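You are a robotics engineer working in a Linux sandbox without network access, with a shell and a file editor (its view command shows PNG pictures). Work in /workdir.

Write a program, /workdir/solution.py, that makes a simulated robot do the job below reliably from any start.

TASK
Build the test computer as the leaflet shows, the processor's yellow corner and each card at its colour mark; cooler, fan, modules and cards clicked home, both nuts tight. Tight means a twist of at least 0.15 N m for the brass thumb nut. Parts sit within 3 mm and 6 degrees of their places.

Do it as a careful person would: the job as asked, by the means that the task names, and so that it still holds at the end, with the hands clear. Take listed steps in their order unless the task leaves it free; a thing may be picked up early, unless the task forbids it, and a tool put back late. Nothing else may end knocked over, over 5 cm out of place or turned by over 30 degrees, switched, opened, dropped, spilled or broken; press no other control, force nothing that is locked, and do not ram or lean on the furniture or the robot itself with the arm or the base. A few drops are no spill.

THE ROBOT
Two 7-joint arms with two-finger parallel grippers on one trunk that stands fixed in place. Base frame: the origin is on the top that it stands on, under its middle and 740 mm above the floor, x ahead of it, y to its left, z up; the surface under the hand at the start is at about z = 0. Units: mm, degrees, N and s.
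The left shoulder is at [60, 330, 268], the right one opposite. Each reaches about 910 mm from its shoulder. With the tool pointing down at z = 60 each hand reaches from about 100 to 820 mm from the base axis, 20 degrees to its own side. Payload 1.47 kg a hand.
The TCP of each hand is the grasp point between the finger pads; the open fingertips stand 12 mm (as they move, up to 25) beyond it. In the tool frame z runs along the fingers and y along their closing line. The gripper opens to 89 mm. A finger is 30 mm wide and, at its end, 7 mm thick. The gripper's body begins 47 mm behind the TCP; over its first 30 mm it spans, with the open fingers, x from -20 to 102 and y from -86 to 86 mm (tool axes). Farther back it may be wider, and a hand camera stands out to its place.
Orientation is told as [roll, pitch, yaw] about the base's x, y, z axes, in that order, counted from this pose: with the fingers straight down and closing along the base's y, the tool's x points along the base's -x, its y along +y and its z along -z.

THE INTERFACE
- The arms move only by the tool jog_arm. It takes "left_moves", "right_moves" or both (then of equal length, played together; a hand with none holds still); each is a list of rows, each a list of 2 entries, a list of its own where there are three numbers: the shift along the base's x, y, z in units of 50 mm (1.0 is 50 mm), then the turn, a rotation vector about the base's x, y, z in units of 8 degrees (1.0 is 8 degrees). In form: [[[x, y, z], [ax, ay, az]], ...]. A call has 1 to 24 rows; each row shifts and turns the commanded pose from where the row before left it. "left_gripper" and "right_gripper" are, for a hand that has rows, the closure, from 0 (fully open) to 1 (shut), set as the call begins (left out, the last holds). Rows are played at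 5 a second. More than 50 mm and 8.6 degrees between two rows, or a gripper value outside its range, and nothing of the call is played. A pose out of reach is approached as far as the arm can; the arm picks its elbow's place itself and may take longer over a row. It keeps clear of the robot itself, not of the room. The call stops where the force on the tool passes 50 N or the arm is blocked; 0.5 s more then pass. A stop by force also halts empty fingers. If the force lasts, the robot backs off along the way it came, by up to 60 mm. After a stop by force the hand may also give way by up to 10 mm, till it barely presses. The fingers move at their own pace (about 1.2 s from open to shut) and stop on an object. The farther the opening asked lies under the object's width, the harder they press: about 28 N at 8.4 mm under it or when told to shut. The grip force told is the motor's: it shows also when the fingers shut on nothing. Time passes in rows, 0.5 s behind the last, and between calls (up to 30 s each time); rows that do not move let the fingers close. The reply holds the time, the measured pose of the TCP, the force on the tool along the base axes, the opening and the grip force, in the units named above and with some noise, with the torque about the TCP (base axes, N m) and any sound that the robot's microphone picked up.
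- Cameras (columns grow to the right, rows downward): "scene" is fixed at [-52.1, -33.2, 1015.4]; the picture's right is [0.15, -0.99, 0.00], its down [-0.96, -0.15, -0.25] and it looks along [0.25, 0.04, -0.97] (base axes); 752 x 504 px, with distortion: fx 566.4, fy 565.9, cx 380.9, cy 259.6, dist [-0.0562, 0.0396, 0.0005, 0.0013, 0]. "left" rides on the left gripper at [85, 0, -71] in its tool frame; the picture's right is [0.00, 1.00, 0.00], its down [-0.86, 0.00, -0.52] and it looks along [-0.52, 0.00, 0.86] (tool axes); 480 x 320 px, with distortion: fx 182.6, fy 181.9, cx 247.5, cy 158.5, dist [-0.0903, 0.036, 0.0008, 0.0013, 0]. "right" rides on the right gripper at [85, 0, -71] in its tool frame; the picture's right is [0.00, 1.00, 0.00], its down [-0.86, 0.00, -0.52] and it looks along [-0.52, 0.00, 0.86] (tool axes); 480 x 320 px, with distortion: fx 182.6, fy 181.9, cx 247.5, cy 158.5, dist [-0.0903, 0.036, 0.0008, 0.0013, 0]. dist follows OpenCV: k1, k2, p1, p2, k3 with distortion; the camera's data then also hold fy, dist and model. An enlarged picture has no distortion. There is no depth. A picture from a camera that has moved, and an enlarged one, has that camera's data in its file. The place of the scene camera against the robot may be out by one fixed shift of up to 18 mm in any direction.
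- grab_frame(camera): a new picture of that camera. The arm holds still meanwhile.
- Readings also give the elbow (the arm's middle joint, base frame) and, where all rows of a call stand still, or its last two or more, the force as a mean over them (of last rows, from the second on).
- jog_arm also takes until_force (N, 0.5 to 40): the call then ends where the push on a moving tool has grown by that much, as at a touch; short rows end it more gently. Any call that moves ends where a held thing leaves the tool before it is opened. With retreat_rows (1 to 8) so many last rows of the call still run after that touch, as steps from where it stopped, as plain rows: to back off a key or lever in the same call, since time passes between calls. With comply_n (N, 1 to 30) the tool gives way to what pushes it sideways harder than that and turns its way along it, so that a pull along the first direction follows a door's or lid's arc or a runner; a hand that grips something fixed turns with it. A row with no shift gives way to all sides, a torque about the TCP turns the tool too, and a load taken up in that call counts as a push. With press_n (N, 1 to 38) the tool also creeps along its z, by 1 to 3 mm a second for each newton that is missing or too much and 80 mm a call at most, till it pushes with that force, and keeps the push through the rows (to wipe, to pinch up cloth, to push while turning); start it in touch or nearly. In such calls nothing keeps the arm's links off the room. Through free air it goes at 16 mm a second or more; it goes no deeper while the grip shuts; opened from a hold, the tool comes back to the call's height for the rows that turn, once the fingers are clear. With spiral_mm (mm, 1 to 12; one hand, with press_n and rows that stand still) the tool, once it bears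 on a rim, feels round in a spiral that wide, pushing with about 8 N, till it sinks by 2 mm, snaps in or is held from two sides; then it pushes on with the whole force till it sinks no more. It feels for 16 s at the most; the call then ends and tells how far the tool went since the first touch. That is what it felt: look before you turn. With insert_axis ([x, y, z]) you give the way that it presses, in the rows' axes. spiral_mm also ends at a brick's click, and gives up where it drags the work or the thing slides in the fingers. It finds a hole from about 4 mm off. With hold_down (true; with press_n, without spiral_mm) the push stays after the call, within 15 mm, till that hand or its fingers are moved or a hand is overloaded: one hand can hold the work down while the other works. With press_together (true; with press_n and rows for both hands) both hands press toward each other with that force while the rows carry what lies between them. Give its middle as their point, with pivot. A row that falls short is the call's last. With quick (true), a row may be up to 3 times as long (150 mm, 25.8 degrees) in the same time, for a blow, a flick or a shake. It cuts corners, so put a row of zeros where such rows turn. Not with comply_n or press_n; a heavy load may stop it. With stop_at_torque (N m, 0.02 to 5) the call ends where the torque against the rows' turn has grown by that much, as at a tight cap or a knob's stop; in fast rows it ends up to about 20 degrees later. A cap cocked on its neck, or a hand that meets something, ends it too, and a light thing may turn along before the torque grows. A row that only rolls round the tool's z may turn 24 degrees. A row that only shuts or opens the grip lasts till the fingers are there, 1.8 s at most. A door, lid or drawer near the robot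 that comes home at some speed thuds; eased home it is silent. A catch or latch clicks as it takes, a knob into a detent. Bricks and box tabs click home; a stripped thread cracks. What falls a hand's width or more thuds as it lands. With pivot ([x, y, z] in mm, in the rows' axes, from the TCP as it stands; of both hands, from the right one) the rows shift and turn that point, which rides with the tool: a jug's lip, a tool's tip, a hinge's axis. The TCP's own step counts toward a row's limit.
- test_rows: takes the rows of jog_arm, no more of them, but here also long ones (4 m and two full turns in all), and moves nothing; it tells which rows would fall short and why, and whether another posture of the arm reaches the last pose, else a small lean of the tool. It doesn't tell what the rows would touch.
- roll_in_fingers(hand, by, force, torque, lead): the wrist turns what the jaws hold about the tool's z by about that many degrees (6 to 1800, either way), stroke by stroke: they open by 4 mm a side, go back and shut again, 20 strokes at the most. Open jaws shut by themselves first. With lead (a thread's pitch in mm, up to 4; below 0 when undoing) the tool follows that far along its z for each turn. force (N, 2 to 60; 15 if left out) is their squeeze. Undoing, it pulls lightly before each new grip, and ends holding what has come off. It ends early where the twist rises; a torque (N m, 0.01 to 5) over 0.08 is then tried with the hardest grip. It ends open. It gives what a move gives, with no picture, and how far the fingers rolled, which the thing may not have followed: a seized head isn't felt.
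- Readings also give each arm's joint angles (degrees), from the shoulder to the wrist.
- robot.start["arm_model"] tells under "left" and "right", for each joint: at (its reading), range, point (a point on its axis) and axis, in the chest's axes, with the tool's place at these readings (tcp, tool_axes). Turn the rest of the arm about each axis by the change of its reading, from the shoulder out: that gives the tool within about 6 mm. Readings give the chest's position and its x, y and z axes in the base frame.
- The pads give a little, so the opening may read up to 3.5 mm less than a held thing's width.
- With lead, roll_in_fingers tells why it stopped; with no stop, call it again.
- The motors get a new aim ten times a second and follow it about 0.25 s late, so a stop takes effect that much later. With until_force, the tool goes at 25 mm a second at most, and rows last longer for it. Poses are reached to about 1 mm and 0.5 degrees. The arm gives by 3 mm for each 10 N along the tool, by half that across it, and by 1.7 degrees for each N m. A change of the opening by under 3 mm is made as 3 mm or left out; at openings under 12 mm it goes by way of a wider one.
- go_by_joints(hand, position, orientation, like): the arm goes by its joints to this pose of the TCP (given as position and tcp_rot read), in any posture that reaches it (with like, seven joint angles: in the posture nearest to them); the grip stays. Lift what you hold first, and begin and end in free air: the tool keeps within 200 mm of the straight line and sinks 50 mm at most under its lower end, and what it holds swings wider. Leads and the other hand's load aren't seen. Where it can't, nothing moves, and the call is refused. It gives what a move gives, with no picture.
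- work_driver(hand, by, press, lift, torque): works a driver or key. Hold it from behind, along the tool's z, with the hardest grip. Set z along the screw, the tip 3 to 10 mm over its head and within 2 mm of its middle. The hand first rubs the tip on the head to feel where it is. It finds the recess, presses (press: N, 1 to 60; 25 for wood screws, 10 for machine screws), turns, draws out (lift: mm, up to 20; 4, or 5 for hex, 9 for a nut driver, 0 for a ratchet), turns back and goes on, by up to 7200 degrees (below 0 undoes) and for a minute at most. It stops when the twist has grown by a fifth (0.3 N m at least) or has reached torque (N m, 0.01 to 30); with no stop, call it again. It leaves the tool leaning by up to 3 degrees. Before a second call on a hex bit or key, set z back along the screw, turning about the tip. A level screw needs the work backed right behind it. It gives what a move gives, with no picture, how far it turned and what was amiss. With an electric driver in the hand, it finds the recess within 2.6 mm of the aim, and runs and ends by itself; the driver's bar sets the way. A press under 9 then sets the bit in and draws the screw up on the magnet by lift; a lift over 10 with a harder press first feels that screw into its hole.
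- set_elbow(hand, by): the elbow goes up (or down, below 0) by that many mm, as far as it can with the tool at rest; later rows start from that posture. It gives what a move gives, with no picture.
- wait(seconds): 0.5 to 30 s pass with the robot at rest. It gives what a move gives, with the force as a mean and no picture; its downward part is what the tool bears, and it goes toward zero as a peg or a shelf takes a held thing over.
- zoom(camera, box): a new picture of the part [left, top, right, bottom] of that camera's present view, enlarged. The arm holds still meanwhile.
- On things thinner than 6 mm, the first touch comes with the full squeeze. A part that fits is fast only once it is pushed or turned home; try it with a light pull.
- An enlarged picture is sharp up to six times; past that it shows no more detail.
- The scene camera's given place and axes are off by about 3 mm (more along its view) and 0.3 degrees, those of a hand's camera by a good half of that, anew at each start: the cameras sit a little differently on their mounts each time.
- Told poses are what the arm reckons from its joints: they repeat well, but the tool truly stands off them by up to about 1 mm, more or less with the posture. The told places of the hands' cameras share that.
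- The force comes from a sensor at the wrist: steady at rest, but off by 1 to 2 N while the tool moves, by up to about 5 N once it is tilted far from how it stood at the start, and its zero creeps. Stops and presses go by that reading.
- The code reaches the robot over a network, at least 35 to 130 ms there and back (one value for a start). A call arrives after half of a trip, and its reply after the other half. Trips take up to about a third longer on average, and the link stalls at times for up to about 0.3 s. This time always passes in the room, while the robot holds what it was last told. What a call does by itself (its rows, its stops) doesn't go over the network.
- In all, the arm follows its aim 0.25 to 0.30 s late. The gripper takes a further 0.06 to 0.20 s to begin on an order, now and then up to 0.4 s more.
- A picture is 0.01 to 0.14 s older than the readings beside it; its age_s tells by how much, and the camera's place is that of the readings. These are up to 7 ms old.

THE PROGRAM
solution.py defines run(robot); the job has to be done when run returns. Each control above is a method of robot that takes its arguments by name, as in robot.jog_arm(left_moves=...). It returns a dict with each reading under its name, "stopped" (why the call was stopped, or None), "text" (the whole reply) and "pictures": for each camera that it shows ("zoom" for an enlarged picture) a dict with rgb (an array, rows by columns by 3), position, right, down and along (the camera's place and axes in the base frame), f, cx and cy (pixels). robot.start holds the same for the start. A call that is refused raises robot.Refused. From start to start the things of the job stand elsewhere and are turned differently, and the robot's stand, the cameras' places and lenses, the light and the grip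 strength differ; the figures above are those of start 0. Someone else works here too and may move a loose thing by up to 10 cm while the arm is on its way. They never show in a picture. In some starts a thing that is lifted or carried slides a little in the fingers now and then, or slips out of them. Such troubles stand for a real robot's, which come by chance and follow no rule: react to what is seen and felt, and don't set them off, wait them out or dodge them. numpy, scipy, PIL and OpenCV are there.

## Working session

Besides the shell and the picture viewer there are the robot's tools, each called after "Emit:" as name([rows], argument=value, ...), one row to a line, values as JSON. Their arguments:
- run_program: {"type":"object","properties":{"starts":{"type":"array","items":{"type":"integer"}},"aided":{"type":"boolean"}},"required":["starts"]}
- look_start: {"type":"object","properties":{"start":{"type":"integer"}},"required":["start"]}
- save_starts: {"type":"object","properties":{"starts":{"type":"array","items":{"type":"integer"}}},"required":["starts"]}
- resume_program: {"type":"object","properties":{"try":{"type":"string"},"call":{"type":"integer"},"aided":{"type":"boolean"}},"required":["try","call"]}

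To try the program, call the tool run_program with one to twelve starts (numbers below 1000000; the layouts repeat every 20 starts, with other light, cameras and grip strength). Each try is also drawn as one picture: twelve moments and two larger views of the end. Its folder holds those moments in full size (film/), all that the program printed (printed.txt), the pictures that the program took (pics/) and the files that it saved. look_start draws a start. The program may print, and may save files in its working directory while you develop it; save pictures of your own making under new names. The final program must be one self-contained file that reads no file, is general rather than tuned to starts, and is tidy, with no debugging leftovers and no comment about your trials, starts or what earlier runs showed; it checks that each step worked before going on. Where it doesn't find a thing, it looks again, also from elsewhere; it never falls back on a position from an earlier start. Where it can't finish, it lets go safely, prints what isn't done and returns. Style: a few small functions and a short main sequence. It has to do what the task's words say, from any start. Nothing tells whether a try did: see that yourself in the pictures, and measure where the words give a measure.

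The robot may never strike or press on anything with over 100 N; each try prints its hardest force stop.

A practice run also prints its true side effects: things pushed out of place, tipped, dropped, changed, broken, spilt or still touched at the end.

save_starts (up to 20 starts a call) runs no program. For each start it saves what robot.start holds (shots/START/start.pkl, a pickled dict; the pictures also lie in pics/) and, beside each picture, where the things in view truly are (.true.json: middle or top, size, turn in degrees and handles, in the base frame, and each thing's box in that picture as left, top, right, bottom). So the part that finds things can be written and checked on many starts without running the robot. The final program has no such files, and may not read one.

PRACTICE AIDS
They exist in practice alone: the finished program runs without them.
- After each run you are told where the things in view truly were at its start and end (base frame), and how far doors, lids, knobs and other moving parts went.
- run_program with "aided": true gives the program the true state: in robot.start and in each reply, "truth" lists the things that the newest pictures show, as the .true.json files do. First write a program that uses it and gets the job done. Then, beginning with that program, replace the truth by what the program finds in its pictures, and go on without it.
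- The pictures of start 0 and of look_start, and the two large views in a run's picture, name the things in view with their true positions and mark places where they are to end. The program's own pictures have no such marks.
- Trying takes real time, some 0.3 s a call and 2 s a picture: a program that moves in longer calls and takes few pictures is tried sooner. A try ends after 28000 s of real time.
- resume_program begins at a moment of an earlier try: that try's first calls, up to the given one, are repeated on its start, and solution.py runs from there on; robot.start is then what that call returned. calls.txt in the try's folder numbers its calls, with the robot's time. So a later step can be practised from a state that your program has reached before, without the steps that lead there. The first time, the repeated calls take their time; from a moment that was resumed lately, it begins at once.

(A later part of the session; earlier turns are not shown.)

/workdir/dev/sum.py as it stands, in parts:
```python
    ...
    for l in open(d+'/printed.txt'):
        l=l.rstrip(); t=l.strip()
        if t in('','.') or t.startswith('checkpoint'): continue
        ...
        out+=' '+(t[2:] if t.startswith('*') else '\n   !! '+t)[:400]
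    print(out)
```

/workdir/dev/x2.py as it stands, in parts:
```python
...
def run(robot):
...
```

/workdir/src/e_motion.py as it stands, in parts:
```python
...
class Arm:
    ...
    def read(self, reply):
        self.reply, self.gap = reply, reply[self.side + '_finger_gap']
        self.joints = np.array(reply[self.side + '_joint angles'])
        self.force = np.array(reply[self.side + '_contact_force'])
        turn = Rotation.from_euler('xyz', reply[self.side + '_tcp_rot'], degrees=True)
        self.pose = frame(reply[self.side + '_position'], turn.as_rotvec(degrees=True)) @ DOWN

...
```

```bash
cd /workdir; python3 dev/sum.py
```

```text
##### runs/027_start20
 Fs96 True [-0.4 0.2 -0.0] Fs78 True [0.5 0.1 3.8] 
   !! Traceback (most recent call last): 
   !! File "solution.py",line 1078,in run 
   !! set_from_truth(room,robot.start['truth']) 
   !! ~~~~~~~~~~~~~~^^^^^^^^^^^^^^^^^^^^^^^^^^^ 
   !! File "solution.py",line 1051,in set_from_truth 
   !! t=by[n][k]; P=flat(t,t['centre'][2]-dz); p.tilt=t['tilt'] 
   !! ~~~~~^^^ 
   !! IndexError: list index out of range
##### runs/027_start21
 Fs100 True [ 0.5 -0.9 -2.4] Fs97 True [-0.6 -1.1 4.2]
process: <#16 #16 16s jog r {'gripper': 0.38} p[274.7, -144.7, 166.2] r[0.1, 0.0, -89.9] F[-0.1, 0.4, 0.5] g54.8/0> Cr60(#2 0,-5,-0,-0,0,-0) Pr96 <#18 #18 21s jog r {'force': 8} p[274.1, -143.2, 63.0] r[0.1, 0.0, -89.9] F[0.2, 0.4, 0.5] g54.8/0> Pr80 <#20 #20 23s jog r  p[274.2, -143.2, 63.1] r[0.1, 0.0, -89.9] F[0.1, 0.4, 0.4] g54.8/0> <#21 #21 25s jog r {'force': 6} p[274.8, -143.8, 42.8] r[0.1, 0.0, -89.9] F[0.3, 0.7, 0.3] g54.8/0> [r p0 g44.8] <#22 #22 28s jog r {'gripper': 1.0} p[274.9, -143.7, 42.9] r[0.1, 0.0, -90.0] F[0.4, 0.6, 0.6] g44.8/27> <#23 #23 29s jog r  p[275.0, -143.2, 58.3] r[0.1, 0.0, -90.0] F[0.0, 0.3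, -0.3] g44.8/27> <#24 #24 31s jog r  p[274.1, -143.7, 166.0] r[0.1, 0.0, -90.0] F[-0.1, 0.2, 0.0] g44.8/28> <#27 #27 36s jog r  p[282.5, 117.2, 166.0] r[-0.2, -0.1, 2.1] F[0.0, 0.5, -0.2] g44.8/27> <#29 #29 38s jog r  p[280.4, 167.5, 166.4] r[0.2, 0.0, 2.0] F[-0.4, 0.6, -0.2] g44.8/27> Cs79 Pr66 <#32 #32 40s jog r  p[278.6, 141.6, 166.7] r[0.1, 0.1, 2.6] F[0.0, 0.7, -0.2] g44.8/27> <#33 #33 45s jog r {'force': 8} p[279.3, 141.6, 60.0] r[0.1, 0.1, 2.6] F[-0.2, 0.4, 0.0] g44.8/27> Pr77 Cs74 <#35 #35 47s jog r {'force': 6} p[279.3, 141.7, 52.4] r[0.1, 0.1, 2.6] F[0.3, 0.4, 0.1] g44.8/27> touch 3.2 <#37 #37 50s jog r {'gripper': 0.4} p[279.5, 141.9, 50.4] r[0.1, 0.1, 2.6] F[0.0, 0.5, 0.3] g52.9/0> <#38 #38 52s jog r  p[279.3, 141.6, 70.2] r[0.1, 0.1, 2.6] F[0.1, 0.5, 0.2] g52.9/0> <#39 #39 54s jog r  p[279.3, 141.7, 166.1] r[0.0, 0.3, 2.5] F[0.2, 0.4, 0.1] g52.9/0> Pr89 check [-0.2 -0.0 0.0] [-0.1 -0.0 -0.1]
cooler: <#43 #43 59s jog r {'gripper': 0.3} p[342.4, -160.9, 184.0] r[0.0, 0.0, -89.9] F[0.0, 0.7, 0.3] g62.2/0> Cr70 Cr62 <#45 #45 64s jog r {'force': 8} p[345.9, -158.5, 95.1] r[0.0, 0.0, -89.9] F[0.2, 0.2, 0.5] g62.2/0> Cr85 <#47 #47 66s jog r  p[346.0, -158.4, 95.2] r[0.0, 0.0, -89.9] F[0.2, 0.3, 0.5] g62.2/0> <#48 #48 69s jog r {'force': 6} p[346.6, -158.2, 53.6] r[0.0, 0.0, -89.9] F[0.4, 0.5, 0.3] g62.2/0> [r p0 g52.2] <#49 #49 72s jog r {'gripper': 1.0} p[346.9, -158.0, 53.8] r[0.0, 0.0, -89.9] F[0.1, 0.4, 0.8] g52.2/27> <#50 #50 74s jog r  p[346.9, -158.0, 68.5] r[0.1, 0.0, -89.9] F[-0.2, 0.4, -0.5] g52.2/28> <#51 #51 76s jog r  p[346.4, -158.6, 185.0] r[0.0, 0.0, -89.9] F[0.1, 0.5, -0.6] g52.2/27> <#54 #54 80s jog r  p[280.5, 117.2, 185.2] r[0.0, -0.1, 2.5] F[-0.1, 0.5, -0.7] g52.2/27> <#56 #56 82s jog r  p[278.8, 167.0, 184.5] r[0.0, -0.1, 2.5] F[0.2, 0.5, -0.7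] g52.2/28> Cs73 Cr67 <#59 #59 84s jog r  p[278.5, 141.5, 184.2] r[0.0, -0.1, 2.5] F[0.1, 0.6, -0.8] g52.2/28> <#60 #60 89s jog r {'force': 8} p[279.1, 141.8, 79.6] r[0.0, -0.1, 2.5] F[0.4, 0.5, -0.5] g52.2/28> Cr58 Cs95 <#62 #62 91s jog r {'force': 6} p[279.1, 141.9, 71.7] r[0.0, -0.1, 2.5] F[0.3, 0.7, -0.5] g52.2/28> touch 1.5 <#64 #64 96s jog r  p[278.5, 142.3, 62.1] r[0.1, -0.1, 2.5] F[0.5, 0.2, 5.7] g52.2/27> <#65 #65 99s jog r  p[278.5, 142.1, 62.0] r[0.3, -0.2, 2.5] F[1.0, 1.7, 9.3] g52.2/28> <#66 #66 101s jog r  p[278.5, 142.3, 61.9] r[0.3, -0.2, 2.5] F[-0.3, -0.7, 14.9] g52.2/28> <#67 #67 104s jog r  p[278.3, 142.2, 61.6] r[0.7, -0.5, 2.5] F[-0.4, -0.4, 18.4] g52.2/28> <#69 #69 109s jog r  p[278.8, 142.2, 60.9] r[0.6, -0.5, 2.5] F[2.1, 2.5, 2.3] g52.2/28> press True [-0.0 0.0 -0.2] <#70 #70 111s jog r {'gripper': 0.33} p[278.3, 141.8, 60.0] r[0.6, -0.5, 2.5] F[0.0, 0.4, 0.0] g60.3/0> <#71 #71 112s jog r  p[278.4, 141.8, 80.0] r[0.6, -0.5, 2.5] F[-0.2, 0.3, 0.5] g60.3/0> <#72 #72 114s jog r  p[278.4, 141.4, 163.4] r[0.6, -0.5, 2.5] F[0.3, 0.4, 0.2] g60.3/0>
fan: <#74 #74 120s jog r {'gripper': 0.33} p[269.9, -62.8, 170.0] r[-0.1, -9.9, -157.9] F[0.6, 0.7, 0.3] g60.3/0> Fn99 <#76 #76 126s jog r {'force': 8} p[270.4, -60.3, 51.7] r[-0.1, -9.9, -157.9] F[0.2, 0.8, 0.4] g60.3/0> Fn7(#18 0,-0,0,0,0,-0) 
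   !! fan: it is not where it was <#78 #78 128s jog r  p[270.9, -60.6, 72.0] r[-0.1, -9.9, -157.9] F[0.4, 1.0, -0.2] g60.3/0> <#79 #79 130s jog r  p[270.4, -60.9, 166.7] r[-0.1, -9.9, -157.9] F[0.4, 0.7, 0.1] g60.3/0> truth [('cooler fan',[362.0,-50.0,6.0],-158.0,0),('memory module',[220.0,-170.0,28.0],-90.0,2),('memory module',[188.0,-170.0,28.0],-90.0,2),('chip holder',[285.0,-205.0,14.0],-90.0,0)] <#82 #82 133s jog r {'gripper': 0.33} p[271.1, -60.4, 169.9] r[-0.1, -9.9, -157.9] F[0.4, 0.5, -0.1] g60.3/0> Fn3(#19 -0,-1,-0,0,-0,0) 
   !! fan: it is not where it was truth [('cooler fan',[362.0,-50.0,6.0],-158.0,0),('memory module',[220.0,-170.0,28.0],-90.0,2),('memory module',[188.0,-170.0,28.0],-90.0,2),('chip holder',[285.0,-205.0,14.0],-90.0,0)] <#86 #86 137s jog r {'gripper': 0.33} p[271.1, -60.4, 169.9] r[-0.1, -9.9, -157.9] F[0.4, 0.5, -0.1] g60.3/0> Fn5(#20 1,-0,0,0,0,0) 
   !! fan: it is not where it was 
   !! gave up on the fan
regulat: <#90 #90 145s jog r {'gripper': 0.87} p[341.8, -274.8, 195.5] r[-0.1, -0.1, 0.0] F[0.3, 0.7, 0.3] g11.8/0> Cr89 Rr74 <#92 #92 150s jog r {'force': 8} p[341.6, -274.8, 93.7] r[-0.1, -0.1, 0.0] F[0.6, 0.5, 0.7] g11.8/0> Rr85 <#94 #94 152s jog r  p[341.6, -274.8, 93.8] r[-0.1, -0.1, 0.0] F[0.6, 0.5, 0.7] g11.8/0> <#95 #95 154s jog r {'force': 6} p[341.5, -274.9, 65.0] r[-0.1, -0.1, 0.0] F[0.5, 0.4, 0.1] g11.8/0> [r p-0 g1.5] <#96 #96 156s jog r {'gripper': 1.0} p[341.5, -274.9, 65.0] r[-0.1, -0.1, 0.0] F[0.5, 0.5, 0.1] g1.5/24> <#97 #97 158s jog r  p[341.7, -275.4, 79.9] r[-0.1, -0.1, 0.0] F[0.1, 0.6, 0.0] g1.5/23> <#98 #98 160s jog r  p[341.8, -274.9, 196.3] r[-0.1, -0.1, 0.0] F[0.3, 0.6, 0.1] g1.5/24> Fs98 Rr79 <#103 #103 167s jog r  p[370.8, 144.2, 196.8] r[0.0, -0.3, 92.6] F[0.2, 0.7, -0.1] g1.5/24> <#105 #105 169s jog r  p[320.7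, 142.4, 197.2] r[0.0, -0.3, 92.6] F[0.6, 0.5, 0.3] g1.5/23> Cs89 <#108 #108 171s jog r  p[348.7, 142.9, 196.7] r[0.0, -0.3, 92.6] F[0.3, 0.9, 0.0] g1.5/24> <#109 #109 176s jog r {'force': 8} p[348.4, 142.9, 87.1] r[0.0, -0.3, 92.6] F[0.0, 0.6, -0.1] g1.5/24> Cs75 <#111 #111 178s jog r {'force': 6} p[348.6, 143.3, 79.5] r[0.0, -0.3, 92.6] F[0.6, 1.0, 0.3] g1.5/24> <#112 #112 180s jog r {'force': 6} p[347.3, 143.1, 79.7] r[0.0, -0.3, 92.6] F[0.5, 0.9, 0.2] g1.5/24> <#113 #113 181s jog r {'force': 6} p[348.5, 143.3, 78.5] r[0.0, -0.3, 92.6] F[0.4, 0.8, 0.2] g1.5/24> <#114 #114 182s jog r {'force': 6} p[348.7, 143.2, 79.4] r[0.0, -0.3, 92.1] F[0.2, 0.7, 0.1] g1.5/24> <#115 #115 183s jog r {'force': 6} p[347.0, 143.3, 79.4] r[-0.4, 0.0, 92.6] F[0.4, 0.7, 0.1] g1.5/24> touch 5.8 <#117 #117 187s jog r  p[346.4, 144.5, 75.0] r[-0.3, -0.5, 92.6] F[-0.1, 3.2, 2.9] g1.5/24> <#118 #118 190s jog r  p[346.3, 143.8, 73.4] r[-0.3, -0.3, 92.6] F[0.6, 2.1, 5.0] g1.5/24> <#119 #119 193s jog r  p[346.5, 143.8, 72.3] r[-0.5, -0.7, 92.6] F[-0.2, 0.4, 8.9] g1.5/24> <#121 #121 197s jog r  p[346.1, 144.2, 70.2] r[-0.6, -0.3, 92.6] F[0.5, -0.2, 3.4] g1.5/24> press True [-1.1 1.9 0.0] <#122 #122 199s jog r {'gripper': 0.89} p[346.7, 143.9, 70.1] r[-1.0, -0.6, 92.6] F[0.6, 0.6, 0.4] g10.0/0> <#123 #123 200s jog r  p[346.8, 144.0, 90.3] r[-1.0, -0.6, 92.6] F[0.3, 0.5, 0.6] g10.0/0> <#124 #124 202s jog r  p[346.1, 143.9, 168.4] r[-0.8, -0.5, 92.6] F[0.2, 0.7, 0.6] g10.0/0>
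mem 1: <#127 #127 210s jog r {'gripper': 0.87} p[217.7, -165.9, 190.1] r[0.1, -9.9, -90.3] F[0.3, 0.7, 0.2] g10.0/0> Cr63 My88 <#129 #129 216s jog r {'force': 8} p[218.8, -164.8, 84.6] r[0.0, -10.0, -90.7] F[0.2, 0.4, 0.5] g10.0/0> My80 <#131 #131 217s jog r  p[218.8, -164.8, 84.7] r[0.0, -10.0, -90.7] F[0.2, 0.5, 0.6] g10.0/0> <#132 #132 219s jog r {'force': 6} p[218.1, -165.1, 59.3] r[0.0, -10.0, -90.7] F[0.2, 0.5, 0.2] g10.0/0> <#133 #133 220s jog r {'force': 6} p[219.9, -164.5, 59.3] r[0.0, -10.0, -90.7] F[0.3, 0.6, 0.4] g10.0/0> <#134 #134 222s jog r {'force': 6} p[218.5, -164.7, 60.3] r[0.0, -10.0, -90.2] F[0.2, 0.7, 0.2] g10.0/0> <#135 #135 223s jog r {'force': 6} p[219.3, -165.1, 58.8] r[0.0, -10.0, -90.7] F[0.3, 0.6, -0.2] g10.0/0> <#136 #136 224s jog r {'force': 6} p[219.3, -164.8, 60.1] r[0.0, -10.0, -90.7] F[0.3, 0.6, 0.1] g10.0/0> [r p-10 g1.5] <#137 #137 226s jog r {'gripper': 1.0} p[219.1, -164.9, 59.9] r[0.0, -10.0, -90.4] F[-0.7, 0.6, 0.2] g1.5/24> <#138 #138 228s jog r  p[218.7, -164.2, 75.1] r[0.0, -10.0, -90.7] F[0.3, 0.3, 0.0] g1.1/24> <#139 #139 230s jog r  p[218.5, -164.6, 190.4] r[0.0, -10.0, -90.7] F[0.3, 0.5, 0.0] g1.1/24> Fs94 My73 <#144 #144 238s jog r  p[303.6, 80.4, 192.4] r[0.1, -10.2, -177.6] F[0.3, 0.5, 0.5] g1.1/24> <#146 #146 239s jog r  p[305.9, 30.9, 191.8] r[0.1, -10.3, -177.6] F[0.7, 1.2, 0.4] g1.1/24> Cs72 <#149 #149 241s jog r  p[304.8, 57.3, 191.7] r[0.1, -10.3, -177.7] F[0.5, 0.8, 0.2] g1.1/24> <#150 #150 247s jog r {'force': 8} p[304.7, 57.9, 81.3] r[0.1, -10.2, -177.6] F[0.5, 0.6, 0.4] g1.1/24> Cs81 <#152 #152 249s jog r {'force': 6} p[304.7, 57.2, 73.4] r[0.1, -10.2, -177.6] F[0.3, 0.7, 0.6] g1.1/24> touch 4.1 <#154 #154 253s jog r  p[302.6, 57.0, 69.0] r[-0.1, -10.4, -177.6] F[-3.2, -0.8, 6.6] g1.5/24> <#155 #155 256s jog r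  p[303.2, 56.3, 67.7] r[-0.3, -9.7, -177.5] F[0.4, 0.7, 6.7] g1.1/24> <#156 #156 258s jog r  p[303.6, 55.9, 66.2] r[-0.5, -9.8, -177.4] F[0.4, 1.2, 9.7] g1.1/24> <#158 #158 263s jog r  p[303.8, 56.0, 64.2] r[-0.7, -9.9, -177.4] F[0.5, 0.8, 0.7] g1.1/24> press True [-0.8 1.6 1.2] <#159 #159 264s jog r {'gripper': 0.89} p[303.7, 55.9, 64.1] r[-0.9, -9.8, -177.4] F[0.3, 0.6, 0.4] g10.0/0> <#160 #160 266s jog r  p[303.6, 55.5, 84.2] r[-0.9, -9.8, -177.4] F[0.4, 0.8, 0.4] g10.0/0> <#161 #161 268s jog r  p[304.0, 55.7, 170.3] r[-0.9, -9.8, -177.4] F[0.4, 0.8, 0.4] g10.0/0>
mem 2: <#164 #164 273s jog r {'gripper': 0.87} p[186.6, -160.3, 191.4] r[-0.3, -19.9, -89.7] F[0.7, 0.3, 0.3] g10.0/0> Cr80 My88 <#166 #166 279s jog r {'force': 8} p[186.0, -160.0, 85.9] r[-0.3, -19.9, -89.7] F[0.5, 0.3, 0.0] g10.0/0> My84 <#168 #168 281s jog r  p[186.0, -160.0, 85.9] r[-0.3, -19.9, -90.2] F[0.3, 0.2, 0.0] g10.0/0> <#169 #169 283s jog r {'force': 6} p[185.5, -160.2, 60.4] r[-0.3, -19.9, -90.2] F[0.3, 0.5, 0.2] g10.0/0> [r p-20 g1.5] <#170 #170 285s jog r {'gripper': 1.0} p[186.0, -160.2, 60.4] r[-0.1, -19.9, -90.3] F[2.8, 0.3, 0.1] g1.5/24> <#171 #171 287s jog r  p[186.1, -160.3, 75.6] r[-0.1, -19.9, -90.3] F[0.2, 0.2, -0.2] g1.1/24> <#172 #172 289s jog r  p[185.8, -160.8, 191.6] r[-0.1, -19.9, -90.3] F[0.7, 0.4, -0.1] g1.1/24> Fs91 My80 <#177 #177 296s jog r  p[309.7, 58.9, 192.6] r[0.1, -19.9, -177.8] F[0.9, 0.5, 0.5] g1.1/24> <#179 #179 297s jog r  p[311.5, 8.8, 192.4] r[0.1, -19.9, -177.8] F[0.8, 1.2, 0.4] g1.1/24> Cs81 <#182 #182 299s jog r  p[311.5, 33.9, 192.3] r[0.1, -19.9, -177.8] F[0.6, 0.6, 0.1] g1.1/23> <#183 #183 305s jog r {'force': 8} p[310.6, 34.0, 81.4] r[0.1, -19.9, -177.8] F[1.0, 0.7, 0.8] g1.1/24> Cs85 <#185 #185 307s jog r {'force': 6} p[311.0, 33.9, 74.0] r[0.1, -19.9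, -177.8] F[0.8, 0.6, 0.7] g1.1/24> touch 4.6 <#187 #187 311s jog r  p[309.4, 33.2, 69.7] r[0.1, -20.3, -177.6] F[-2.3, -0.7, 6.4] g1.5/24> <#188 #188 314s jog r  p[309.6, 32.8, 68.4] r[-0.1, -19.9, -177.6] F[0.1, -0.1, 9.0] g1.1/24> <#189 #189 316s jog r  p[309.2, 32.5, 67.9] r[-0.4, -19.7, -177.4] F[0.3, 0.9, 14.1] g1.1/24> <#191 #191 320s jog r  p[309.1, 32.1, 64.9] r[-0.5, -20.1, -177.3] F[0.4, 1.1, 3.8] g1.1/24> press True [-1.7 1.6 1.6] <#192 #192 322s jog r {'gripper': 0.89} p[308.7, 31.4, 64.3] r[-0.5, -20.1, -177.3] F[0.6, 0.8, 0.7] g10.0/0> <#193 #193 324s jog r  p[308.7, 31.4, 84.1] r[-0.5, -20.1, -177.3] F[0.7, 0.8, 0.5] g10.0/0> <#194 #194 325s jog r  p[308.7, 31.7, 171.5] r[-0.5, -20.1, -177.3] F[0.7, 1.0, 0.5] g10.0/0>
red car: <#199 #199 337s jog l {'gripper': 0.79} p[262.9, 430.5, 223.6] r[0.0, -0.2, -10.9] F[0.0, 0.1, 0.3] g18.1/0> Cr87 Cd63 <#201 #201 343s jog l {'force': 8} p[261.1, 431.5, 130.0] r[-0.1, -0.1, -10.4] F[-0.1, 0.1, 0.2] g18.1/0> Cd83 <#203 #203 344s jog l  p[261.1, 431.5, 130.1] r[-0.1, -0.1, -10.4] F[-0.2, 0.1, 0.2] g18.1/0> <#204 #204 347s jog l {'force': 6} p[260.9, 431.1, 94.6] r[-0.1, -0.1, -10.5] F[0.0, 0.1, 0.3] g18.1/0> <#205 #205 348s jog l {'force': 6} p[262.3, 431.2, 94.5] r[-0.1, -0.1, -11.0] F[-0.2, 0.1, 0.2] g18.1/0> [l p0 g1.5] <#206 #206 350s jog l {'gripper': 1.0} p[262.5, 431.5, 94.2] r[0.0, 0.1, -10.9] F[-0.4, -0.3, 0.4] g1.5/24> <#207 #207 352s jog l  p[262.8, 431.7, 110.1] r[0.1, 0.1, -10.9] F[0.0, 0.3, -0.5] g1.5/24> <#208 #208 354s jog l  p[262.5, 431.7, 223.3] r[0.1, 0.1, -10.9] F[0.0, 0.0, -0.6] g1.5/24> Fs86 Cd65 <#214 #214 363s jog l  p[157.1, 133.6, 224.5] r[0.1, -0.3, 92.4] F[-0.3, -0.1, -0.2] g1.5/24> <#216 #216 365s jog l  p[106.8, 131.4, 225.1] r[0.1, -0.3, 92.4] F[0.1, 0.2, -0.5] g1.5/24> Cs86 <#219 #219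 367s jog l  p[132.7, 130.9, 225.0] r[0.1, -0.3, 92.4] F[-0.1, 0.3, -0.3] g1.5/24> <#220 #220 372s jog l {'force': 8} p[132.5, 130.1, 120.6] r[0.1, -0.3, 92.4] F[-0.1, 0.0, -0.4] g1.5/24> Cs83 <#222 #222 374s jog l {'force': 6} p[131.7, 130.4, 112.7] r[0.1, -0.3, 92.4] F[0.1, 0.2, -0.4] g1.5/23> <#223 #223 375s jog l {'force': 6} p[133.3, 130.5, 112.6] r[0.1, -0.3, 92.4] F[-0.1, 0.2, -0.3] g1.5/24> <#224 #224 376s jog l {'force': 6} p[132.6, 129.9, 113.5] r[0.1, -0.3, 92.4] F[0.1, 0.2, -0.7] g1.5/24> <#225 #225 378s jog l {'force': 6} p[131.8, 130.3, 113.3] r[0.1, -0.3, 92.4] F[0.1, 0.1, -0.7] g1.5/24> <#226 #226 379s jog l {'force': 6} p[132.3, 130.3, 112.4] r[0.1, -0.3, 92.4] F[0.3, 0.1, -0.5] g1.5/24> touch 5.8 <#228 #228 383s jog l  p[132.1, 131.1, 107.1] r[0.2, -0.1, 92.5] F[-1.3, 1.1, 6.2] g1.5/24> <#229 #229 386s jog l  p[132.3, 132.0, 105.1] r[0.2, 0.4, 92.5] F[-1.6, -0.9, 8.2] g1.5/23> <#230 #230 388s jog l  p[131.9, 132.5, 102.8] r[0.2, 0.2, 92.4] F[-1.7, 0.1, 11.2] g1.5/24> <#232 #232 392s jog l  p[131.3, 132.9, 100.8] r[0.0, 0.4, 92.2] F[-2.7, -0.7, 2.9] g1.5/24> press True [-2.6 0.9 1.1 ] <#233 #233 394s jog l {'gripper': 0.89} p[131.1, 133.0, 100.8] r[0.1, 0.4, 92.2] F[-0.1, 0.1, 0.2] g10.0/0> <#234 #234 396s jog l  p[131.6, 133.6, 119.8] r[-0.3, 0.7, 92.6] F[0.1, 0.2, 0.0] g10.0/0> <#235 #235 397s jog l  p[131.3, 134.1, 167.7] r[-0.3, 0.7, 92.6] F[0.0, 0.2, 0.1] g10.0/0> <#236 #236 399s jog l  p[131.3, 132.4, 167.6] r[0.1, 0.4, 92.1] F[0.0, 0.1, 0.1] g10.0/0>
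blue ca: <#239 #239 405s jog l {'gripper': 0.79} p[253.9, 387.2, 223.8] r[-0.1, -0.1, 169.1] F[0.1, 0.1, 0.1] g18.9/0> Cr95 Cd78 <#241 #241 410s jog l {'force': 8} p[256.2, 388.6, 129.4] r[-0.1, -0.2, 169.1] F[-0.1, -0.1, 0.6] g18.9/0> Cd82 <#243 #243 412s jog l  p[256.3, 388.5, 129.5] r[-0.1, -0.1, 169.1] F[-0.1, -0.1, 0.7] g18.9/0> <#244 #244 414s jog l {'force': 6} p[256.2, 387.9, 94.3] r[-0.1, -0.1, 169.1] F[-0.1, 0.2, 0.3] g18.9/0> <#245 #245 416s jog l {'force': 6} p[256.8, 388.6, 94.4] r[-0.1, -0.1, 169.6] F[0.0, 0.1, 0.3] g18.9/0> [l p0 g1.5] <#246 #246 418s jog l {'gripper': 1.0} p[256.3, 388.7, 94.2] r[0.4, 0.2, 169.5] F[-0.2, -1.8, 0.5] g1.5/24> <#247 #247 420s jog l  p[256.9, 389.3, 110.4] r[0.1, 0.3, 169.6] F[-0.2, 0.2, -0.4] g1.5/25> <#248 #248 422s jog l  p[257.0, 389.2, 222.6] r[0.1, 0.3, 169.6] F[-0.2, 0.3, -0.4] g1.5/24> Fs87 Cd58 <#254 #254 432s jog l  p[148.5, 133.0, 223.5] r[0.2, -0.1, -87.7] F[0.2, -0.1, -0.3] g1.5/23> <#256 #256 434s jog l  p[197.5, 135.1, 223.7] r[0.2, -0.1, -87.8] F[0.0, 0.1, -0.1] g1.5/24> Cs71 <#259 #259 436s jog l  p[170.3, 138.3, 224.0] r[0.1, 0.0, -88.2] F[0.2, 0.0, 0.0] g1.5/24> <#260 #260 441s jog l {'force': 8} p[170.4, 138.1, 120.0] r[0.1, -0.1, -88.2] F[0.0, -0.5, -0.2] g1.5/24> Cs84 <#262 #262 442s jog l {'force': 6} p[170.2, 138.2, 112.0] r[0.1, -0.1, -88.2] F[0.0, -0.5, -0.4] g1.5/24> touch 5.4 <#264 #264 447s jog l  p[170.5, 137.1, 105.2] r[0.1, -0.3, -88.2] F[-0.1, -2.3, 3.0] g1.5/23> <#265 #265 450s jog l  p[170.0, 137.1, 104.0] r[0.3, -0.4, -88.2] F[0.1, -1.1, 7.7] g1.5/24> <#266 #266 452s jog l  p[169.7, 137.2, 101.4] r[0.3, -0.4, -88.3] F[0.5, -0.2, 10.6] g1.5/24> <#268 #268 457s jog l  p[169.7, 136.6, 100.2] r[0.3, 0.0, -88.2] F[0.2, -3.1, 1.6] g1.5/24> press True [-1.1 -0.5 0.9] <#269 #269 458s jog l {'gripper':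 0.89} p[169.7, 137.9, 99.1] r[0.3, 0.0, -88.2] F[0.1, 0.0, 0.3] g10.0/0> <#270 #270 460s jog l  p[169.6, 137.6, 119.5] r[0.3, 0.0, -88.2] F[-0.1, -0.1, 0.2] g10.0/0> <#271 #271 461s jog l  p[169.3, 137.8, 167.6] r[0.4, 0.0, -88.2] F[-0.1, 0.0, 0.1] g10.0/0>
< truncated lines 26-32 >
..., 39.0, 83.4] r[-0.5, 0.5, 90.5] F[2.5, 1.4, 2.3] g49.9/27> press True [-0.8 0.0 0.5] <#106 #106 174s jog r {'gripper': 0.35} p[276.5, 39.0, 82.8] r[-0.5, 0.7, 90.5] F[-0.3, 0.1, -0.1] g58.0/0> <#107 #107 176s jog r  p[276.3, 38.6, 102.7] r[-0.5, 0.7, 90.5] F[0.0, 0.2, 0.0] g58.0/0> <#108 #108 178s jog r  p[276.9, 38.4, 164.6] r[-0.5, 0.7, 90.5] F[-0.2, 0.6, -0.3] g58.0/0>
regulat: <#111 #111 184s jog r {'gripper': 0.87} p[392.3, -351.2, 195.3] r[0.2, 0.1, -1.4] F[-0.2, 0.5, 0.1] g11.5/0> Cr98 Rr77 <#113 #113 190s jog r {'force': 8} p[389.1, -349.2, 93.5] r[0.2, 0.1, -1.4] F[-0.5, 0.1, -0.1] g11.5/0> Rr38(#25 0,0,0,-0,-2,-0) 
   !! regulator: it is not where it was <#115 #115 192s jog r  p[389.6, -348.8, 113.6] r[0.2, 0.1, -1.4] F[-0.1, 0.5, -0.3] g11.5/0> <#116 #116 193s jog r  p[389.2, -348.8, 168.5] r[0.2, 0.1, -1.4] F[-0.3, 0.7, 0.1] g11.5/0> truth [('regulator modu',[390.0,-345.0,33.0],-91.0,5),('brass thumb nu',[300.0,-351.0,18.0],89.0,0),('chip holder',[333.0,-279.0,14.0],-91.0,0)] <#119 #119 196s jog r {'gripper': 0.87} p[389.0, -349.4, 195.4] r[0.2, 0.1, -1.4] F[-0.3, 0.1, 0.1] g11.5/0> Cr98 Rr80 <#121 #121 201s jog r {'force': 8} p[389.6, -349.2, 93.6] r[0.2, 0.1, -1.4] F[0.0, 0.5, 0.1] g11.5/0> Rr66 <#123 #123 203s jog r  p[389.7, -349.1, 93.7] r[0.2, 0.1, -1.4] F[0.0, 0.4, 0.2] g11.5/0> <#124 #124 205s jog r {'force': 6} p[389.1, -349.0, 64.7] r[0.2, 0.1, -1.4] F[0.0, 0.5, 0.0] g11.5/0> [r p-0 g1.6] <#125 #125 207s jog r {'gripper': 1.0} p[389.0, -349.4, 64.7] r[-0.2, -0.1, -1.1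] F[0.7, -2.4, -0.1] g1.6/24> <#126 #126 209s jog r  p[389.3, -348.6, 79.4] r[0.1, 0.0, -1.0] F[-0.3, 0.5, -0.1] g1.6/24> <#127 #127 211s jog r  p[388.7, -349.2, 195.9] r[0.1, 0.0, -1.0] F[0.0, 0.2, -0.3] g1.6/24> Fs96 Rr86 <#132 #132 219s jog r  p[186.5, 38.8, 196.0] r[-0.1, 0.1, -89.5] F[-0.1, 0.7, -0.3] g1.6/24> <#134 #134 220s jog r  p[236.6, 38.6, 196.8] r[0.0, 0.1, -89.5] F[-0.3, 0.2, 0.1] g1.6/24> Cs88 <#137 #137 222s jog r  p[212.9, 40.1, 196.7] r[-0.1, 0.1, -89.5] F[-0.3, 0.6, -0.2] g1.6/24> <#138 #138 227s jog r {'force': 8} p[212.6, 40.3, 87.7] r[0.0, 0.1, -89.5] F[-0.3, 0.5, -0.1] g1.6/24> Cs88 <#140 #140 229s jog r {'force': 6} p[212.7, 40.2, 79.5] r[-0.1, 0.1, -89.5] F[-0.4, 0.4, 0.0] g1.6/24> touch 5.3 <#142 #142 233s jog r  p[212.3, 38.5, 74.7] r[-0.1, -0.2, -89.4] F[-1.2, -3.1, 6.4] g1.6/24> <#143 #143 236s jog r  p[212.1, 38.8, 73.4] r[0.0, 0.5, -89.4] F[-1.9, 1.5, 8.4] g1.6/24> <#144 #144 238s jog r  p[211.7, 38.7, 71.2] r[0.2, 0.5, -89.4] F[-0.3, 1.7, 9.9] g1.6/24> <#146 #146 243s jog r  p[211.9, 38.4, 70.3] r[0.2, 0.7, -89.3] F[-1.0, 3.0, 2.4] g1.6/24> press True [-1.9 -0.5 0.0] <#147 #147 244s jog r {'gripper': 0.89} p[212.2, 37.6, 69.5] r[0.2, 0.7, -89.3] F[0.3, 0.9, 0.3] g9.9/0> <#148 #148 246s jog r  p[212.0, 37.2, 89.3] r[0.2, 0.7, -89.3] F[-0.1, 0.7, 0.2] g9.9/0> <#149 #149 247s jog r  p[211.7, 37.2, 167.5] r[0.2, 0.7, -89.3] F[-0.2, 0.8, -0.3] g9.9/0>
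mem 1: <#151 #151 251s jog r {'gripper': 0.87} p[267.6, -233.5, 191.3] r[0.2, -20.0, -91.1] F[0.0, 0.8, 0.3] g9.9/0> Cr82 My86 <#153 #153 257s jog r {'force': 8} p[267.9, -233.5, 85.4] r[0.2, -20.0, -91.1] F[-0.3, 0.5, 0.3] g9.9/0> My81 <#155 #155 259s jog r  p[267.9, -233.5, 85.4] r[0.2, -20.0, -91.1] F[-0.3, 0.5, 0.2] g9.9/0> <#156 #156 261s jog r {'force': 6} p[268.0, -234.0, 60.9] r[0.2, -20.0, -91.1] F[-0.1, 0.4, 0.0] g9.9/0> [r p-20 g1.2] <#157 #157 263s jog r {'gripper': 1.0} p[268.0, -234.0, 60.9] r[0.2, -20.0, -91.1] F[-0.2, 0.4, 0.0] g1.2/24> <#158 #158 265s jog r  p[268.2, -233.8, 75.7] r[0.2, -20.0, -91.1] F[-0.3, 0.4, -0.2] g1.2/24> <#159 #159 266s jog r  p[268.3, -233.8, 192.4] r[0.0, -20.0, -90.9] F[-0.3, 0.7, 0.0] g1.2/23> Fs93 My92 <#164 #164 274s jog r  p[272.3, 152.3, 193.2] r[0.0, -19.8, -179.6] F[0.1, 0.7, -0.2] g1.2/24> <#166 #166 275s jog r  p[273.1, 102.3, 192.5] r[0.0, -19.8, -179.6] F[-0.1, 0.8, -0.3] g1.2/24> Cs75 <#169 #169 277s jog r  p[273.5, 125.7, 192.7] r[0.0, -19.8, -179.6] F[0.0, 0.3, -0.1] g1.2/24> <#170 #170 282s jog r {'force': 8} p[273.3, 126.4, 82.7] r[0.0, -19.8, -179.6] F[-0.1, 0.6, -0.2] g1.2/24> Cs81 <#172 #172 284s jog r {'force': 6} p[273.7, 126.5, 74.3] r[0.0, -19.8, -179.6] F[-0.1, 0.5, -0.3] g1.2/24> touch 3.5 <#174 #174 288s jog r  p[271.9, 126.4, 69.9] r[-0.2, -19.9, -179.3] F[-3.0, 1.1, 5.0] g1.6/24> <#175 #175 291s jog r  p[272.1, 126.2, 69.0] r[-0.4, -19.7, -179.2] F[-1.4, 1.5, 8.1] g1.6/23> <#176 #176 294s jog r  p[271.8, 126.3, 68.6] r[-0.6, -19.4, -179.3] F[-1.0, 0.6, 13.2] g1.2/24> <#178 #178 298s jog r  p[271.2, 125.9, 65.7] r[-0.8, -19.7, -179.0] F[-0.9, 0.3, 2.9] g1.2/24> press True [-1.7 0.3 1.6 ] <#179 #179 299s jog r {'gripper': 0.89} p[271.3, 125.3, 65.5] r[-0.8, -19.7, -179.0] F[0.0, 0.7, 0.0] g9.9/0> <#180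 #180 301s jog r  p[271.0, 125.4, 85.5] r[-0.8, -19.7, -179.0] F[-0.3, 0.3, -0.3] g9.9/0> <#181 #181 302s jog r  p[271.2, 125.3, 171.6] r[-0.8, -19.7, -179.0] F[-0.4, 0.3, 0.2] g9.9/0>
mem 2: <#184 #184 308s jog r {'gripper': 0.87} p[237.3, -229.2, 191.9] r[0.1, 30.0, 89.1] F[-0.3, 0.4, -0.3] g9.9/0> Cr100 My86 <#186 #186 314s jog r {'force': 8} p[235.9, -230.8, 85.9] r[0.1, 30.1, 89.1] F[-0.4, 0.2, 0.1] g9.9/0> My88 <#188 #188 316s jog r  p[236.0, -230.7, 86.0] r[0.1, 30.0, 89.1] F[-0.4, 0.3, 0.1] g9.9/0> <#189 #189 318s jog r {'force': 6} p[235.9, -230.9, 61.3] r[0.1, 30.0, 89.1] F[-0.5, 0.7, 0.1] g9.9/0> <#190 #190 319s jog r {'force': 6} p[237.2, -230.6, 60.2] r[0.1, 30.0, 88.6] F[-0.1, 0.4, 0.0] g9.9/0> <#191 #191 320s jog r {'force': 6} p[236.0, -230.9, 61.2] r[-0.4, 29.9, 88.8] F[-0.3, 0.6, 0.2] g9.9/0> [r p30 g1.2] <#192 #192 322s jog r {'gripper': 1.0} p[236.0, -230.9, 61.2] r[-0.4, 29.9, 88.9] F[-0.5, 0.6, 0.1] g1.2/23> <#193 #193 324s jog r  p[235.9, -231.1, 75.9] r[-0.4, 29.8, 88.8] F[-0.2, 0.4, -0.3] g1.2/24> <#194 #194 326s jog r  p[236.0, -231.3, 192.2] r[-0.4, 29.8, 88.8] F[-0.4, 0.5, -0.4] g1.2/24> Fs88 My91 <#200 #200 336s jog r  p[276.5, 125.7, 192.7] r[0.0, 30.3, 0.8] F[-0.2, 0.9, -0.5] g1.2/24> <#202 #202 338s jog r  p[276.0, 175.8, 192.8] r[0.0, 30.3, 0.8] F[-0.3, 0.7, 0.0] g1.2/24> Cs82 <#205 #205 339s jog r  p[273.8, 150.4, 192.7] r[0.0, 30.3, 0.8] F[-0.4, 0.7, -0.4] g1.2/24> <#206 #206 345s jog r {'force': 8} p[273.9, 150.7, 82.5] r[0.0, 30.3, 0.8] F[-0.2, 0.6, 0.1] g1.2/23> Cs88 <#208 #208 346s jog r {'force': 6} p[274.0, 150.8, 74.4] r[0.0, 30.3, 0.8] F[-0.3, 0.9, -0.1] g1.2/23> touch 4.2 <#210 #210 350s jog r  p[274.9, 150.6, 69.6] r[0.1, 30.4, 0.8] F[0.1, 0.0, 3.7] g1.2/24> <#211 #211 353s jog r  p[274.8, 150.4, 68.8] r[0.3, 30.3, 1.0] F[0.5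, 0.9, 6.6] g1.2/24> <#212 #212 356s jog r  p[275.1, 150.2, 67.6] r[0.5, 30.3, 1.1] F[1.5, 1.8, 8.8] g1.2/24> <#213 #213 358s jog r  p[274.7, 150.2, 66.4] r[0.7, 30.2, 1.2] F[-0.1, 1.7, 12.4] g1.2/24> <#215 #215 363s jog r  p[273.9, 150.5, 65.3] r[0.4, 30.0, 1.0] F[-0.8, -0.8, 2.9] g1.2/24> press True [-0.3 -0.5 1.1] <#216 #216 364s jog r {'gripper': 0.89} p[273.9, 150.5, 65.3] r[0.4, 30.0, 1.0] F[-0.1, 0.4, 0.0] g9.9/0> <#217 #217 366s jog r  p[274.2, 151.2, 84.7] r[0.4, 30.0, 1.0] F[-0.1, 0.4, -0.1] g9.9/0> <#218 #218 368s jog r  p[273.5, 151.4, 172.4] r[0.4, 30.0, 1.0] F[0.0, 0.6, 0.1] g9.9/0>
red car: 
   !! red card: no hand can take it to its place truth [('clamp bar',[347.0,232.0,23.0],-10.0,0),('video card',[371.0,366.0,52.0],-100.0,4),('sound card',[363.0,322.0,52.0],-100.0,4),('modem card',[355.0,278.0,52.0],-100.0,4),('card holder',[362.0,300.0,14.0],-100.0,0)] 
   !! red card: no hand can take it to its place truth [('clamp bar',[347.0,232.0,23.0],-10.0,0),('video card',[371.0,366.0,52.0],-100.0,4),('sound card',[363.0,322.0,52.0],-100.0,4),('modem card',[355.0,278.0,52.0],-100.0,4),('card holder',[362.0,300.0,14.0],-100.0,0)] 
   !! red card: no hand can take it to its place 
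   !! gave up on the red card
blue ca: 
   !! blue card: no hand can take it to its place truth [('clamp bar',[347.0,232.0,23.0],-10.0,0),('video card',[371.0,366.0,52.0],-100.0,4),('sound card',[363.0,322.0,52.0],-100.0,4),('modem card',[355.0,278.0,52.0],-100.0,4),('card holder',[362.0,300.0,14.0],-100.0,0)] 
   !! blue card: no hand can take it to its place truth [('clamp bar',[347.0,232.0,23.0],-10.0,0),('video card',[371.0,366.0,52.0],-100.0,4),('sound card',[363.0,322.0,52.0],-100.0,4),('modem card',[355.0,278.0,52.0],-100.0,4),('card holder',[362.0,300.0,14.0],-100.0,0)] 
   !! blue card: no hand can take it to its place 
   !! gave up on the blue card
green c: <#225 #225 379s jog r {'gripper': 0.79} p[342.5, 288.4, 226.0] r[0.0, -19.8, -9.8] F[-0.1, 0.4, 0.1] g18.9/0> Cr80 Cd64 <#227 #227 384s jog r {'force': 8} p[342.3, 289.2, 133.5] r[0.0, -19.8, -10.3] F[0.2, 0.2, 0.3] g18.9/0> Cd68 <#229 #229 386s jog r  p[342.3, 289.3, 133.7] r[0.0, -19.8, -10.3] F[0.1, 0.2, 0.4] g18.9/0> <#230 #230 388s jog r {'force': 6} p[341.7, 289.2, 97.8] r[0.0, -19.8, -10.3] F[-0.2, 0.1, 0.3] g18.9/0> [r p-20 g1.6] <#231 #231 390s jog r {'gripper': 1.0} p[341.7, 289.1, 97.8] r[-0.1, -19.8, -10.3] F[-0.1, -0.4, 0.5] g1.6/24> <#232 #232 392s jog r  p[341.6, 288.9, 113.2] r[0.0, -19.8, -10.3] F[-0.3, 0.7, -0.4] g1.6/24> <#233 #233 394s jog r  p[342.0, 289.0, 227.1] r[0.0, -19.8, -10.3] F[-0.2, 0.5, -0.5] g1.6/24> Fs89 Cd66 <#238 #238 403s jog r  p[321.6, 54.4, 228.1] r[0.1, -19.5, -89.4] F[-0.1, 0.3, -0.6] g1.6/24> <#240 #240 405s jog r  p[371.7, 54.5, 228.2] r[0.1, -19.5, -89.4] F[-0.1, 0.6, -0.8] g1.6/24> Cs83 <#243 #243 407s jog r  p[348.4, 56.6, 228.4] r[0.1, -19.5, -89.4] F[-0.2, 0.3, -0.5] g1.6/24> <#244 #244 412s jog r {'force': 8} p[348.1, 56.3, 124.0] r[0.1, -19.5, -89.4] F[-0.1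, 0.4, -0.5] g1.6/24> Cs70 <#246 #246 413s jog r {'force': 6} p[347.9, 55.9, 116.5] r[0.1, -19.5, -89.4] F[0.2, 0.4, -0.3] g1.6/24> touch 5.7 <#248 #248 418s jog r  p[347.9, 54.3, 110.2] r[0.1, -19.9, -89.3] F[-0.6, -1.2, 4.9] g1.6/24> <#249 #249 420s jog r  p[347.7, 54.6, 108.7] r[0.2, -19.4, -89.3] F[-1.2, -0.5, 7.0] g1.6/24> <#250 #250 423s jog r  p[346.9, 54.4, 106.8] r[0.4, -19.3, -89.4] F[0.1, 0.3, 8.9] g1.6/24> <#252 #252 427s jog r  p[347.1, 54.7, 105.2] r[0.3, -19.2, -89.4] F[0.0, 0.2, 0.6] g1.6/24> press True [-1.3 -0.9 0.7] <#253 #253 429s jog r {'gripper': 0.89} p[347.1, 54.7, 105.2] r[0.3, -19.2, -89.4] F[0.1, 0.3, 0.2] g9.9/0> <#254 #254 430s jog r  p[346.7, 54.3, 124.1] r[0.3, -19.2, -89.4] F[0.2, 0.6, -0.3] g9.9/0> <#255 #255 432s jog r  p[347.4, 54.0, 171.4] r[0.3, -19.2, -89.4] F[-0.4, 0.2, 0.0] g9.9/0>
clamp b: <#257 #257 436s jog r {'gripper': 0.73} p[345.6, 232.7, 169.4] r[0.0, 0.0, -10.4] F[-0.1, 0.2, 0.3] g23.9/0> Cr92 Br97 <#259 #259 442s jog r {'force': 8} p[346.5, 231.6, 66.5] r[0.0, 0.0, -10.4] F[-0.2, 0.2, 0.4] g23.9/0> Br98 <#261 #261 443s jog r  p[346.5, 231.7, 66.6] r[0.0, 0.0, -10.4] F[-0.2, 0.2, 0.5] g23.9/0> <#262 #262 445s jog r {'force': 6} p[346.5, 231.6, 44.9] r[0.0, 0.0, -10.4] F[-0.3, 0.6, 0.0] g23.9/0> [r p0 g14.0] <#263 #263 447s jog r {'gripper': 1.0} p[346.5, 231.6, 44.7] r[0.0, 0.0, -10.4] F[-0.4, 0.4, 0.1] g14.0/28> <#264 #264 449s jog r  p[346.3, 231.7, 59.9] r[0.0, 0.0, -10.4] F[-0.2, 0.3, -0.4] g14.0/28> <#265 #265 451s jog r  p[346.3, 231.4, 169.0] r[0.0, 0.0, -10.4] F[-0.2, 0.3, -0.3] g14.0/28> <#268 #268 457s jog r  p[382.6, 2.5, 169.0] r[0.2, 0.2, -179.3] F[-0.5, 0.2, -0.3] g14.0/28> <#270 #270 458s jog r  p[383.0, -48.3, 169.0] r[0.2, 0.2, -179.3] F[-0.5, 0.7, 0.1] g14.0/27> Cs85 Br89 <#273 #273 460s jog r  p[382.9, -24.7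, 168.8] r[0.2, 0.2, -179.3] F[-0.2, 0.4, -0.1] g14.0/27> <#274 #274 462s jog r {'force': 8} p[383.0, -24.7, 154.0] r[0.2, 0.2, -179.3] F[0.0, 0.2, 0.0] g14.0/28> Br81 Cs88 <#276 #276 464s jog r {'force': 6} p[383.4, -24.6, 145.6] r[0.0, 0.7, -179.3] F[-0.2, 0.5, 0.1] g14.0/28> touch -0.6 <#278 #278 469s jog r {'gripper': 0.75} p[384.0, -24.1, 123.6] r[0.0, 0.2, -179.1] F[-0.4, 0.7, 0.6] g22.1/0> <#279 #279 470s jog r  p[384.4, -24.4, 144.2] r[-0.1, 0.2, -179.1] F[0.0, 0.4, 0.7] g22.1/0> <#280 #280 472s jog r  p[384.0, -24.6, 168.9] r[-0.1, 0.2, -179.1] F[0.0, 0.5, 0.5] g22.1/0> Br91 check [-0.8 -0.3 -0.0] [-0.0 -0.2 -0.0]
##### runs/027_start26
 Fs99 True [-2.0 -0.3 1.8] Fs89 True [ 3.3 0.1 -0.9]
process: <#16 #16 15s jog r {'gripper': 0.38} p[278.3, -157.6, 166.7] r[0.1, -0.2, -92.0] F[0.0, 0.1, -0.3] g54.7/0> Cr80 Pr95 <#18 #18 20s jog r {'force': 8} p[278.0, -158.0, 63.0] r[0.1, -0.2, -92.0] F[-0.2, 0.0, -0.3] g54.7/0> Pr80 <#20 #20 22s jog r  p[278.1, -157.9, 63.1] r[0.1, -0.2, -92.0] F[-0.2, 0.0, -0.3] g54.7/0> <#21 #21 24s jog r {'force': 6} p[278.5, -157.7, 43.3] r[0.1, -0.2, -92.0] F[-0.1, 0.3, -0.4] g54.7/0> [r p-0 g44.9] <#22 #22 26s jog r {'gripper': 1.0} p[278.5, -157.8, 43.4] r[-0.1, -0.1, -92.3] F[0.3, -0.3, 0.2] g44.9/27> <#23 #23 28s jog r  p[278.7, -158.1, 58.7] r[-0.1, -0.1, -92.3] F[0.0, -0.2, -0.8] g44.9/27> <#24 #24 30s jog r  p[278.7, -158.5, 166.7] r[-0.1, -0.1, -92.3] F[-0.2, 0.3, -0.5] g44.9/27> <#26 #26 33s jog r  p[207.5, 18.2, 166.4] r[-0.2, 0.0, -89.2] F[0.2, -0.2, -0.8] g44.9/27> <#28 heard: thud | stopped in row 3 (right hand): the held thing left the tool; the commanded pose is now the measured one> 
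   !! processor: the right hand met something LOST 
   !! Traceback (most recent call last): 
   !! File "solution.py",line 1084,in run 
   !! try: install(room,part) 
   !! ~~~~~~~^^^^^^^^^^^ 
   !! File "solution.py",line 985,in install 
   !! look_again(room,part) 
   !! ~~~~~~~~~~^^^^^^^^^^^^ 
   !! File "solution.py",line 1063,in look_again 
   !! if getattr(room,'lost',0): raise RuntimeError('lost') 
   !! ^^^^^^^^^^^^^^^^^^^^^^^^^^ 
   !! RuntimeError: lost
```

```bash
cd /workdir
python3 - <<'E'
p='dev/sum.py'; s=open(p).read()
s=s.replace("l=l.rstrip(); t=l.strip()","l=l.rstrip('\\n'); t=l.strip()")
s=s.replace("""re.split(r' g[\\d.]+/\\d+ (?:\\[[^\\]]*\\])? ?',t)""","""re.split(r' g[\\d.]+/\\d+ ?(?:\\[[^\\]]*\\])? ?',t)""")
s=s.replace("    print(out)","    print(out[:3800])")
open(p,'w').write(s)
E
python3 dev/sum.py 027_start21 | cut -c1-330
```

```text
##### runs/027_start21
 Fs100 True [ 0.5 -0.9 -2.4] Fs97 True [-0.6 -1.1 4.2]
process: Cr60(#2 0,-5,-0,-0,0,-0) Pr96 Pr80 [r p0 g44.8] Cs79 Pr66 Pr77 Cs74 touch 3.2 Pr89 check [-0.2 -0.0 0.0] [-0.1 -0.0 -0.1]
cooler: Cr70 Cr62 Cr85 [r p0 g52.2] Cs73 Cr67 Cr58 Cs95 touch 1.5 press True [-0.0 0.0 -0.2]
fan: Fn99 Fn7(#18 0,-0,0,0,0,-0) 
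   !! fan: it is not where it was truth [('cooler fan',[362.0,-50.0,6.0],-158.0,0),('memory module',[220.0,-170.0,28.0],-90.0,2),('memory module',[188.0,-170.0,28.0],-90.0,2),('chip holder',[285.0,-205.0,14.0],-90.0,0)] Fn3(#19 -0,-1,-0,0,-0,0) 
   !! fan: it is not where it was truth [('cooler fan',[362.0,-50.0,6.0],-158.0,0),('memory module',[220.0,-170.0,28.0],-90.0,2),('memory module',[188.0,-170.0,28.0],-90.0,2),('chip holder',[285.0,-205.0,14.0],-90.0,0)] Fn5(#20 1,-0,0,0,0,0) 
   !! fan: it is not where it was 
   !! gave up on the fan
regulat: Cr89 Rr74 Rr85 [r p-0 g1.5] Fs98 Rr79 Cs89 Cs75 touch 5.8 press True [-1.1 1.9 0.0]
mem 1: Cr63 My88 My80 [r p-10 g1.5] Fs94 My73 Cs72 Cs81 touch 4.1 press True [-0.8 1.6 1.2]
mem 2: Cr80 My88 My84 [r p-20 g1.5] Fs91 My80 Cs81 Cs85 touch 4.6 press True [-1.7 1.6 1.6]
red car: Cr87 Cd63 Cd83 [l p0 g1.5] Fs86 Cd65 Cs86 Cs83 touch 5.8 press True [-2.6 0.9 1.1 ]
blue ca: Cr95 Cd78 Cd82 [l p0 g1.5] Fs87 Cd58 Cs71 Cs84 touch 5.4 press True [-1.1 -0.5 0.9]
green c: Cr93 Cd60 Cd73 [l p10 g1.5] Fs84 Cd66 Cs77 Cs74 touch 5.2 press True [-0.2 0.7 0.4]
clamp b: Cr94 Br100 Br92 [l p20 g14.1] Cs73 Br84 Br79 Cs94 touch -1.2 Br78 check [-0.2 -0.5 -0.0] [ 0.0 0.1 -0.3]
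```

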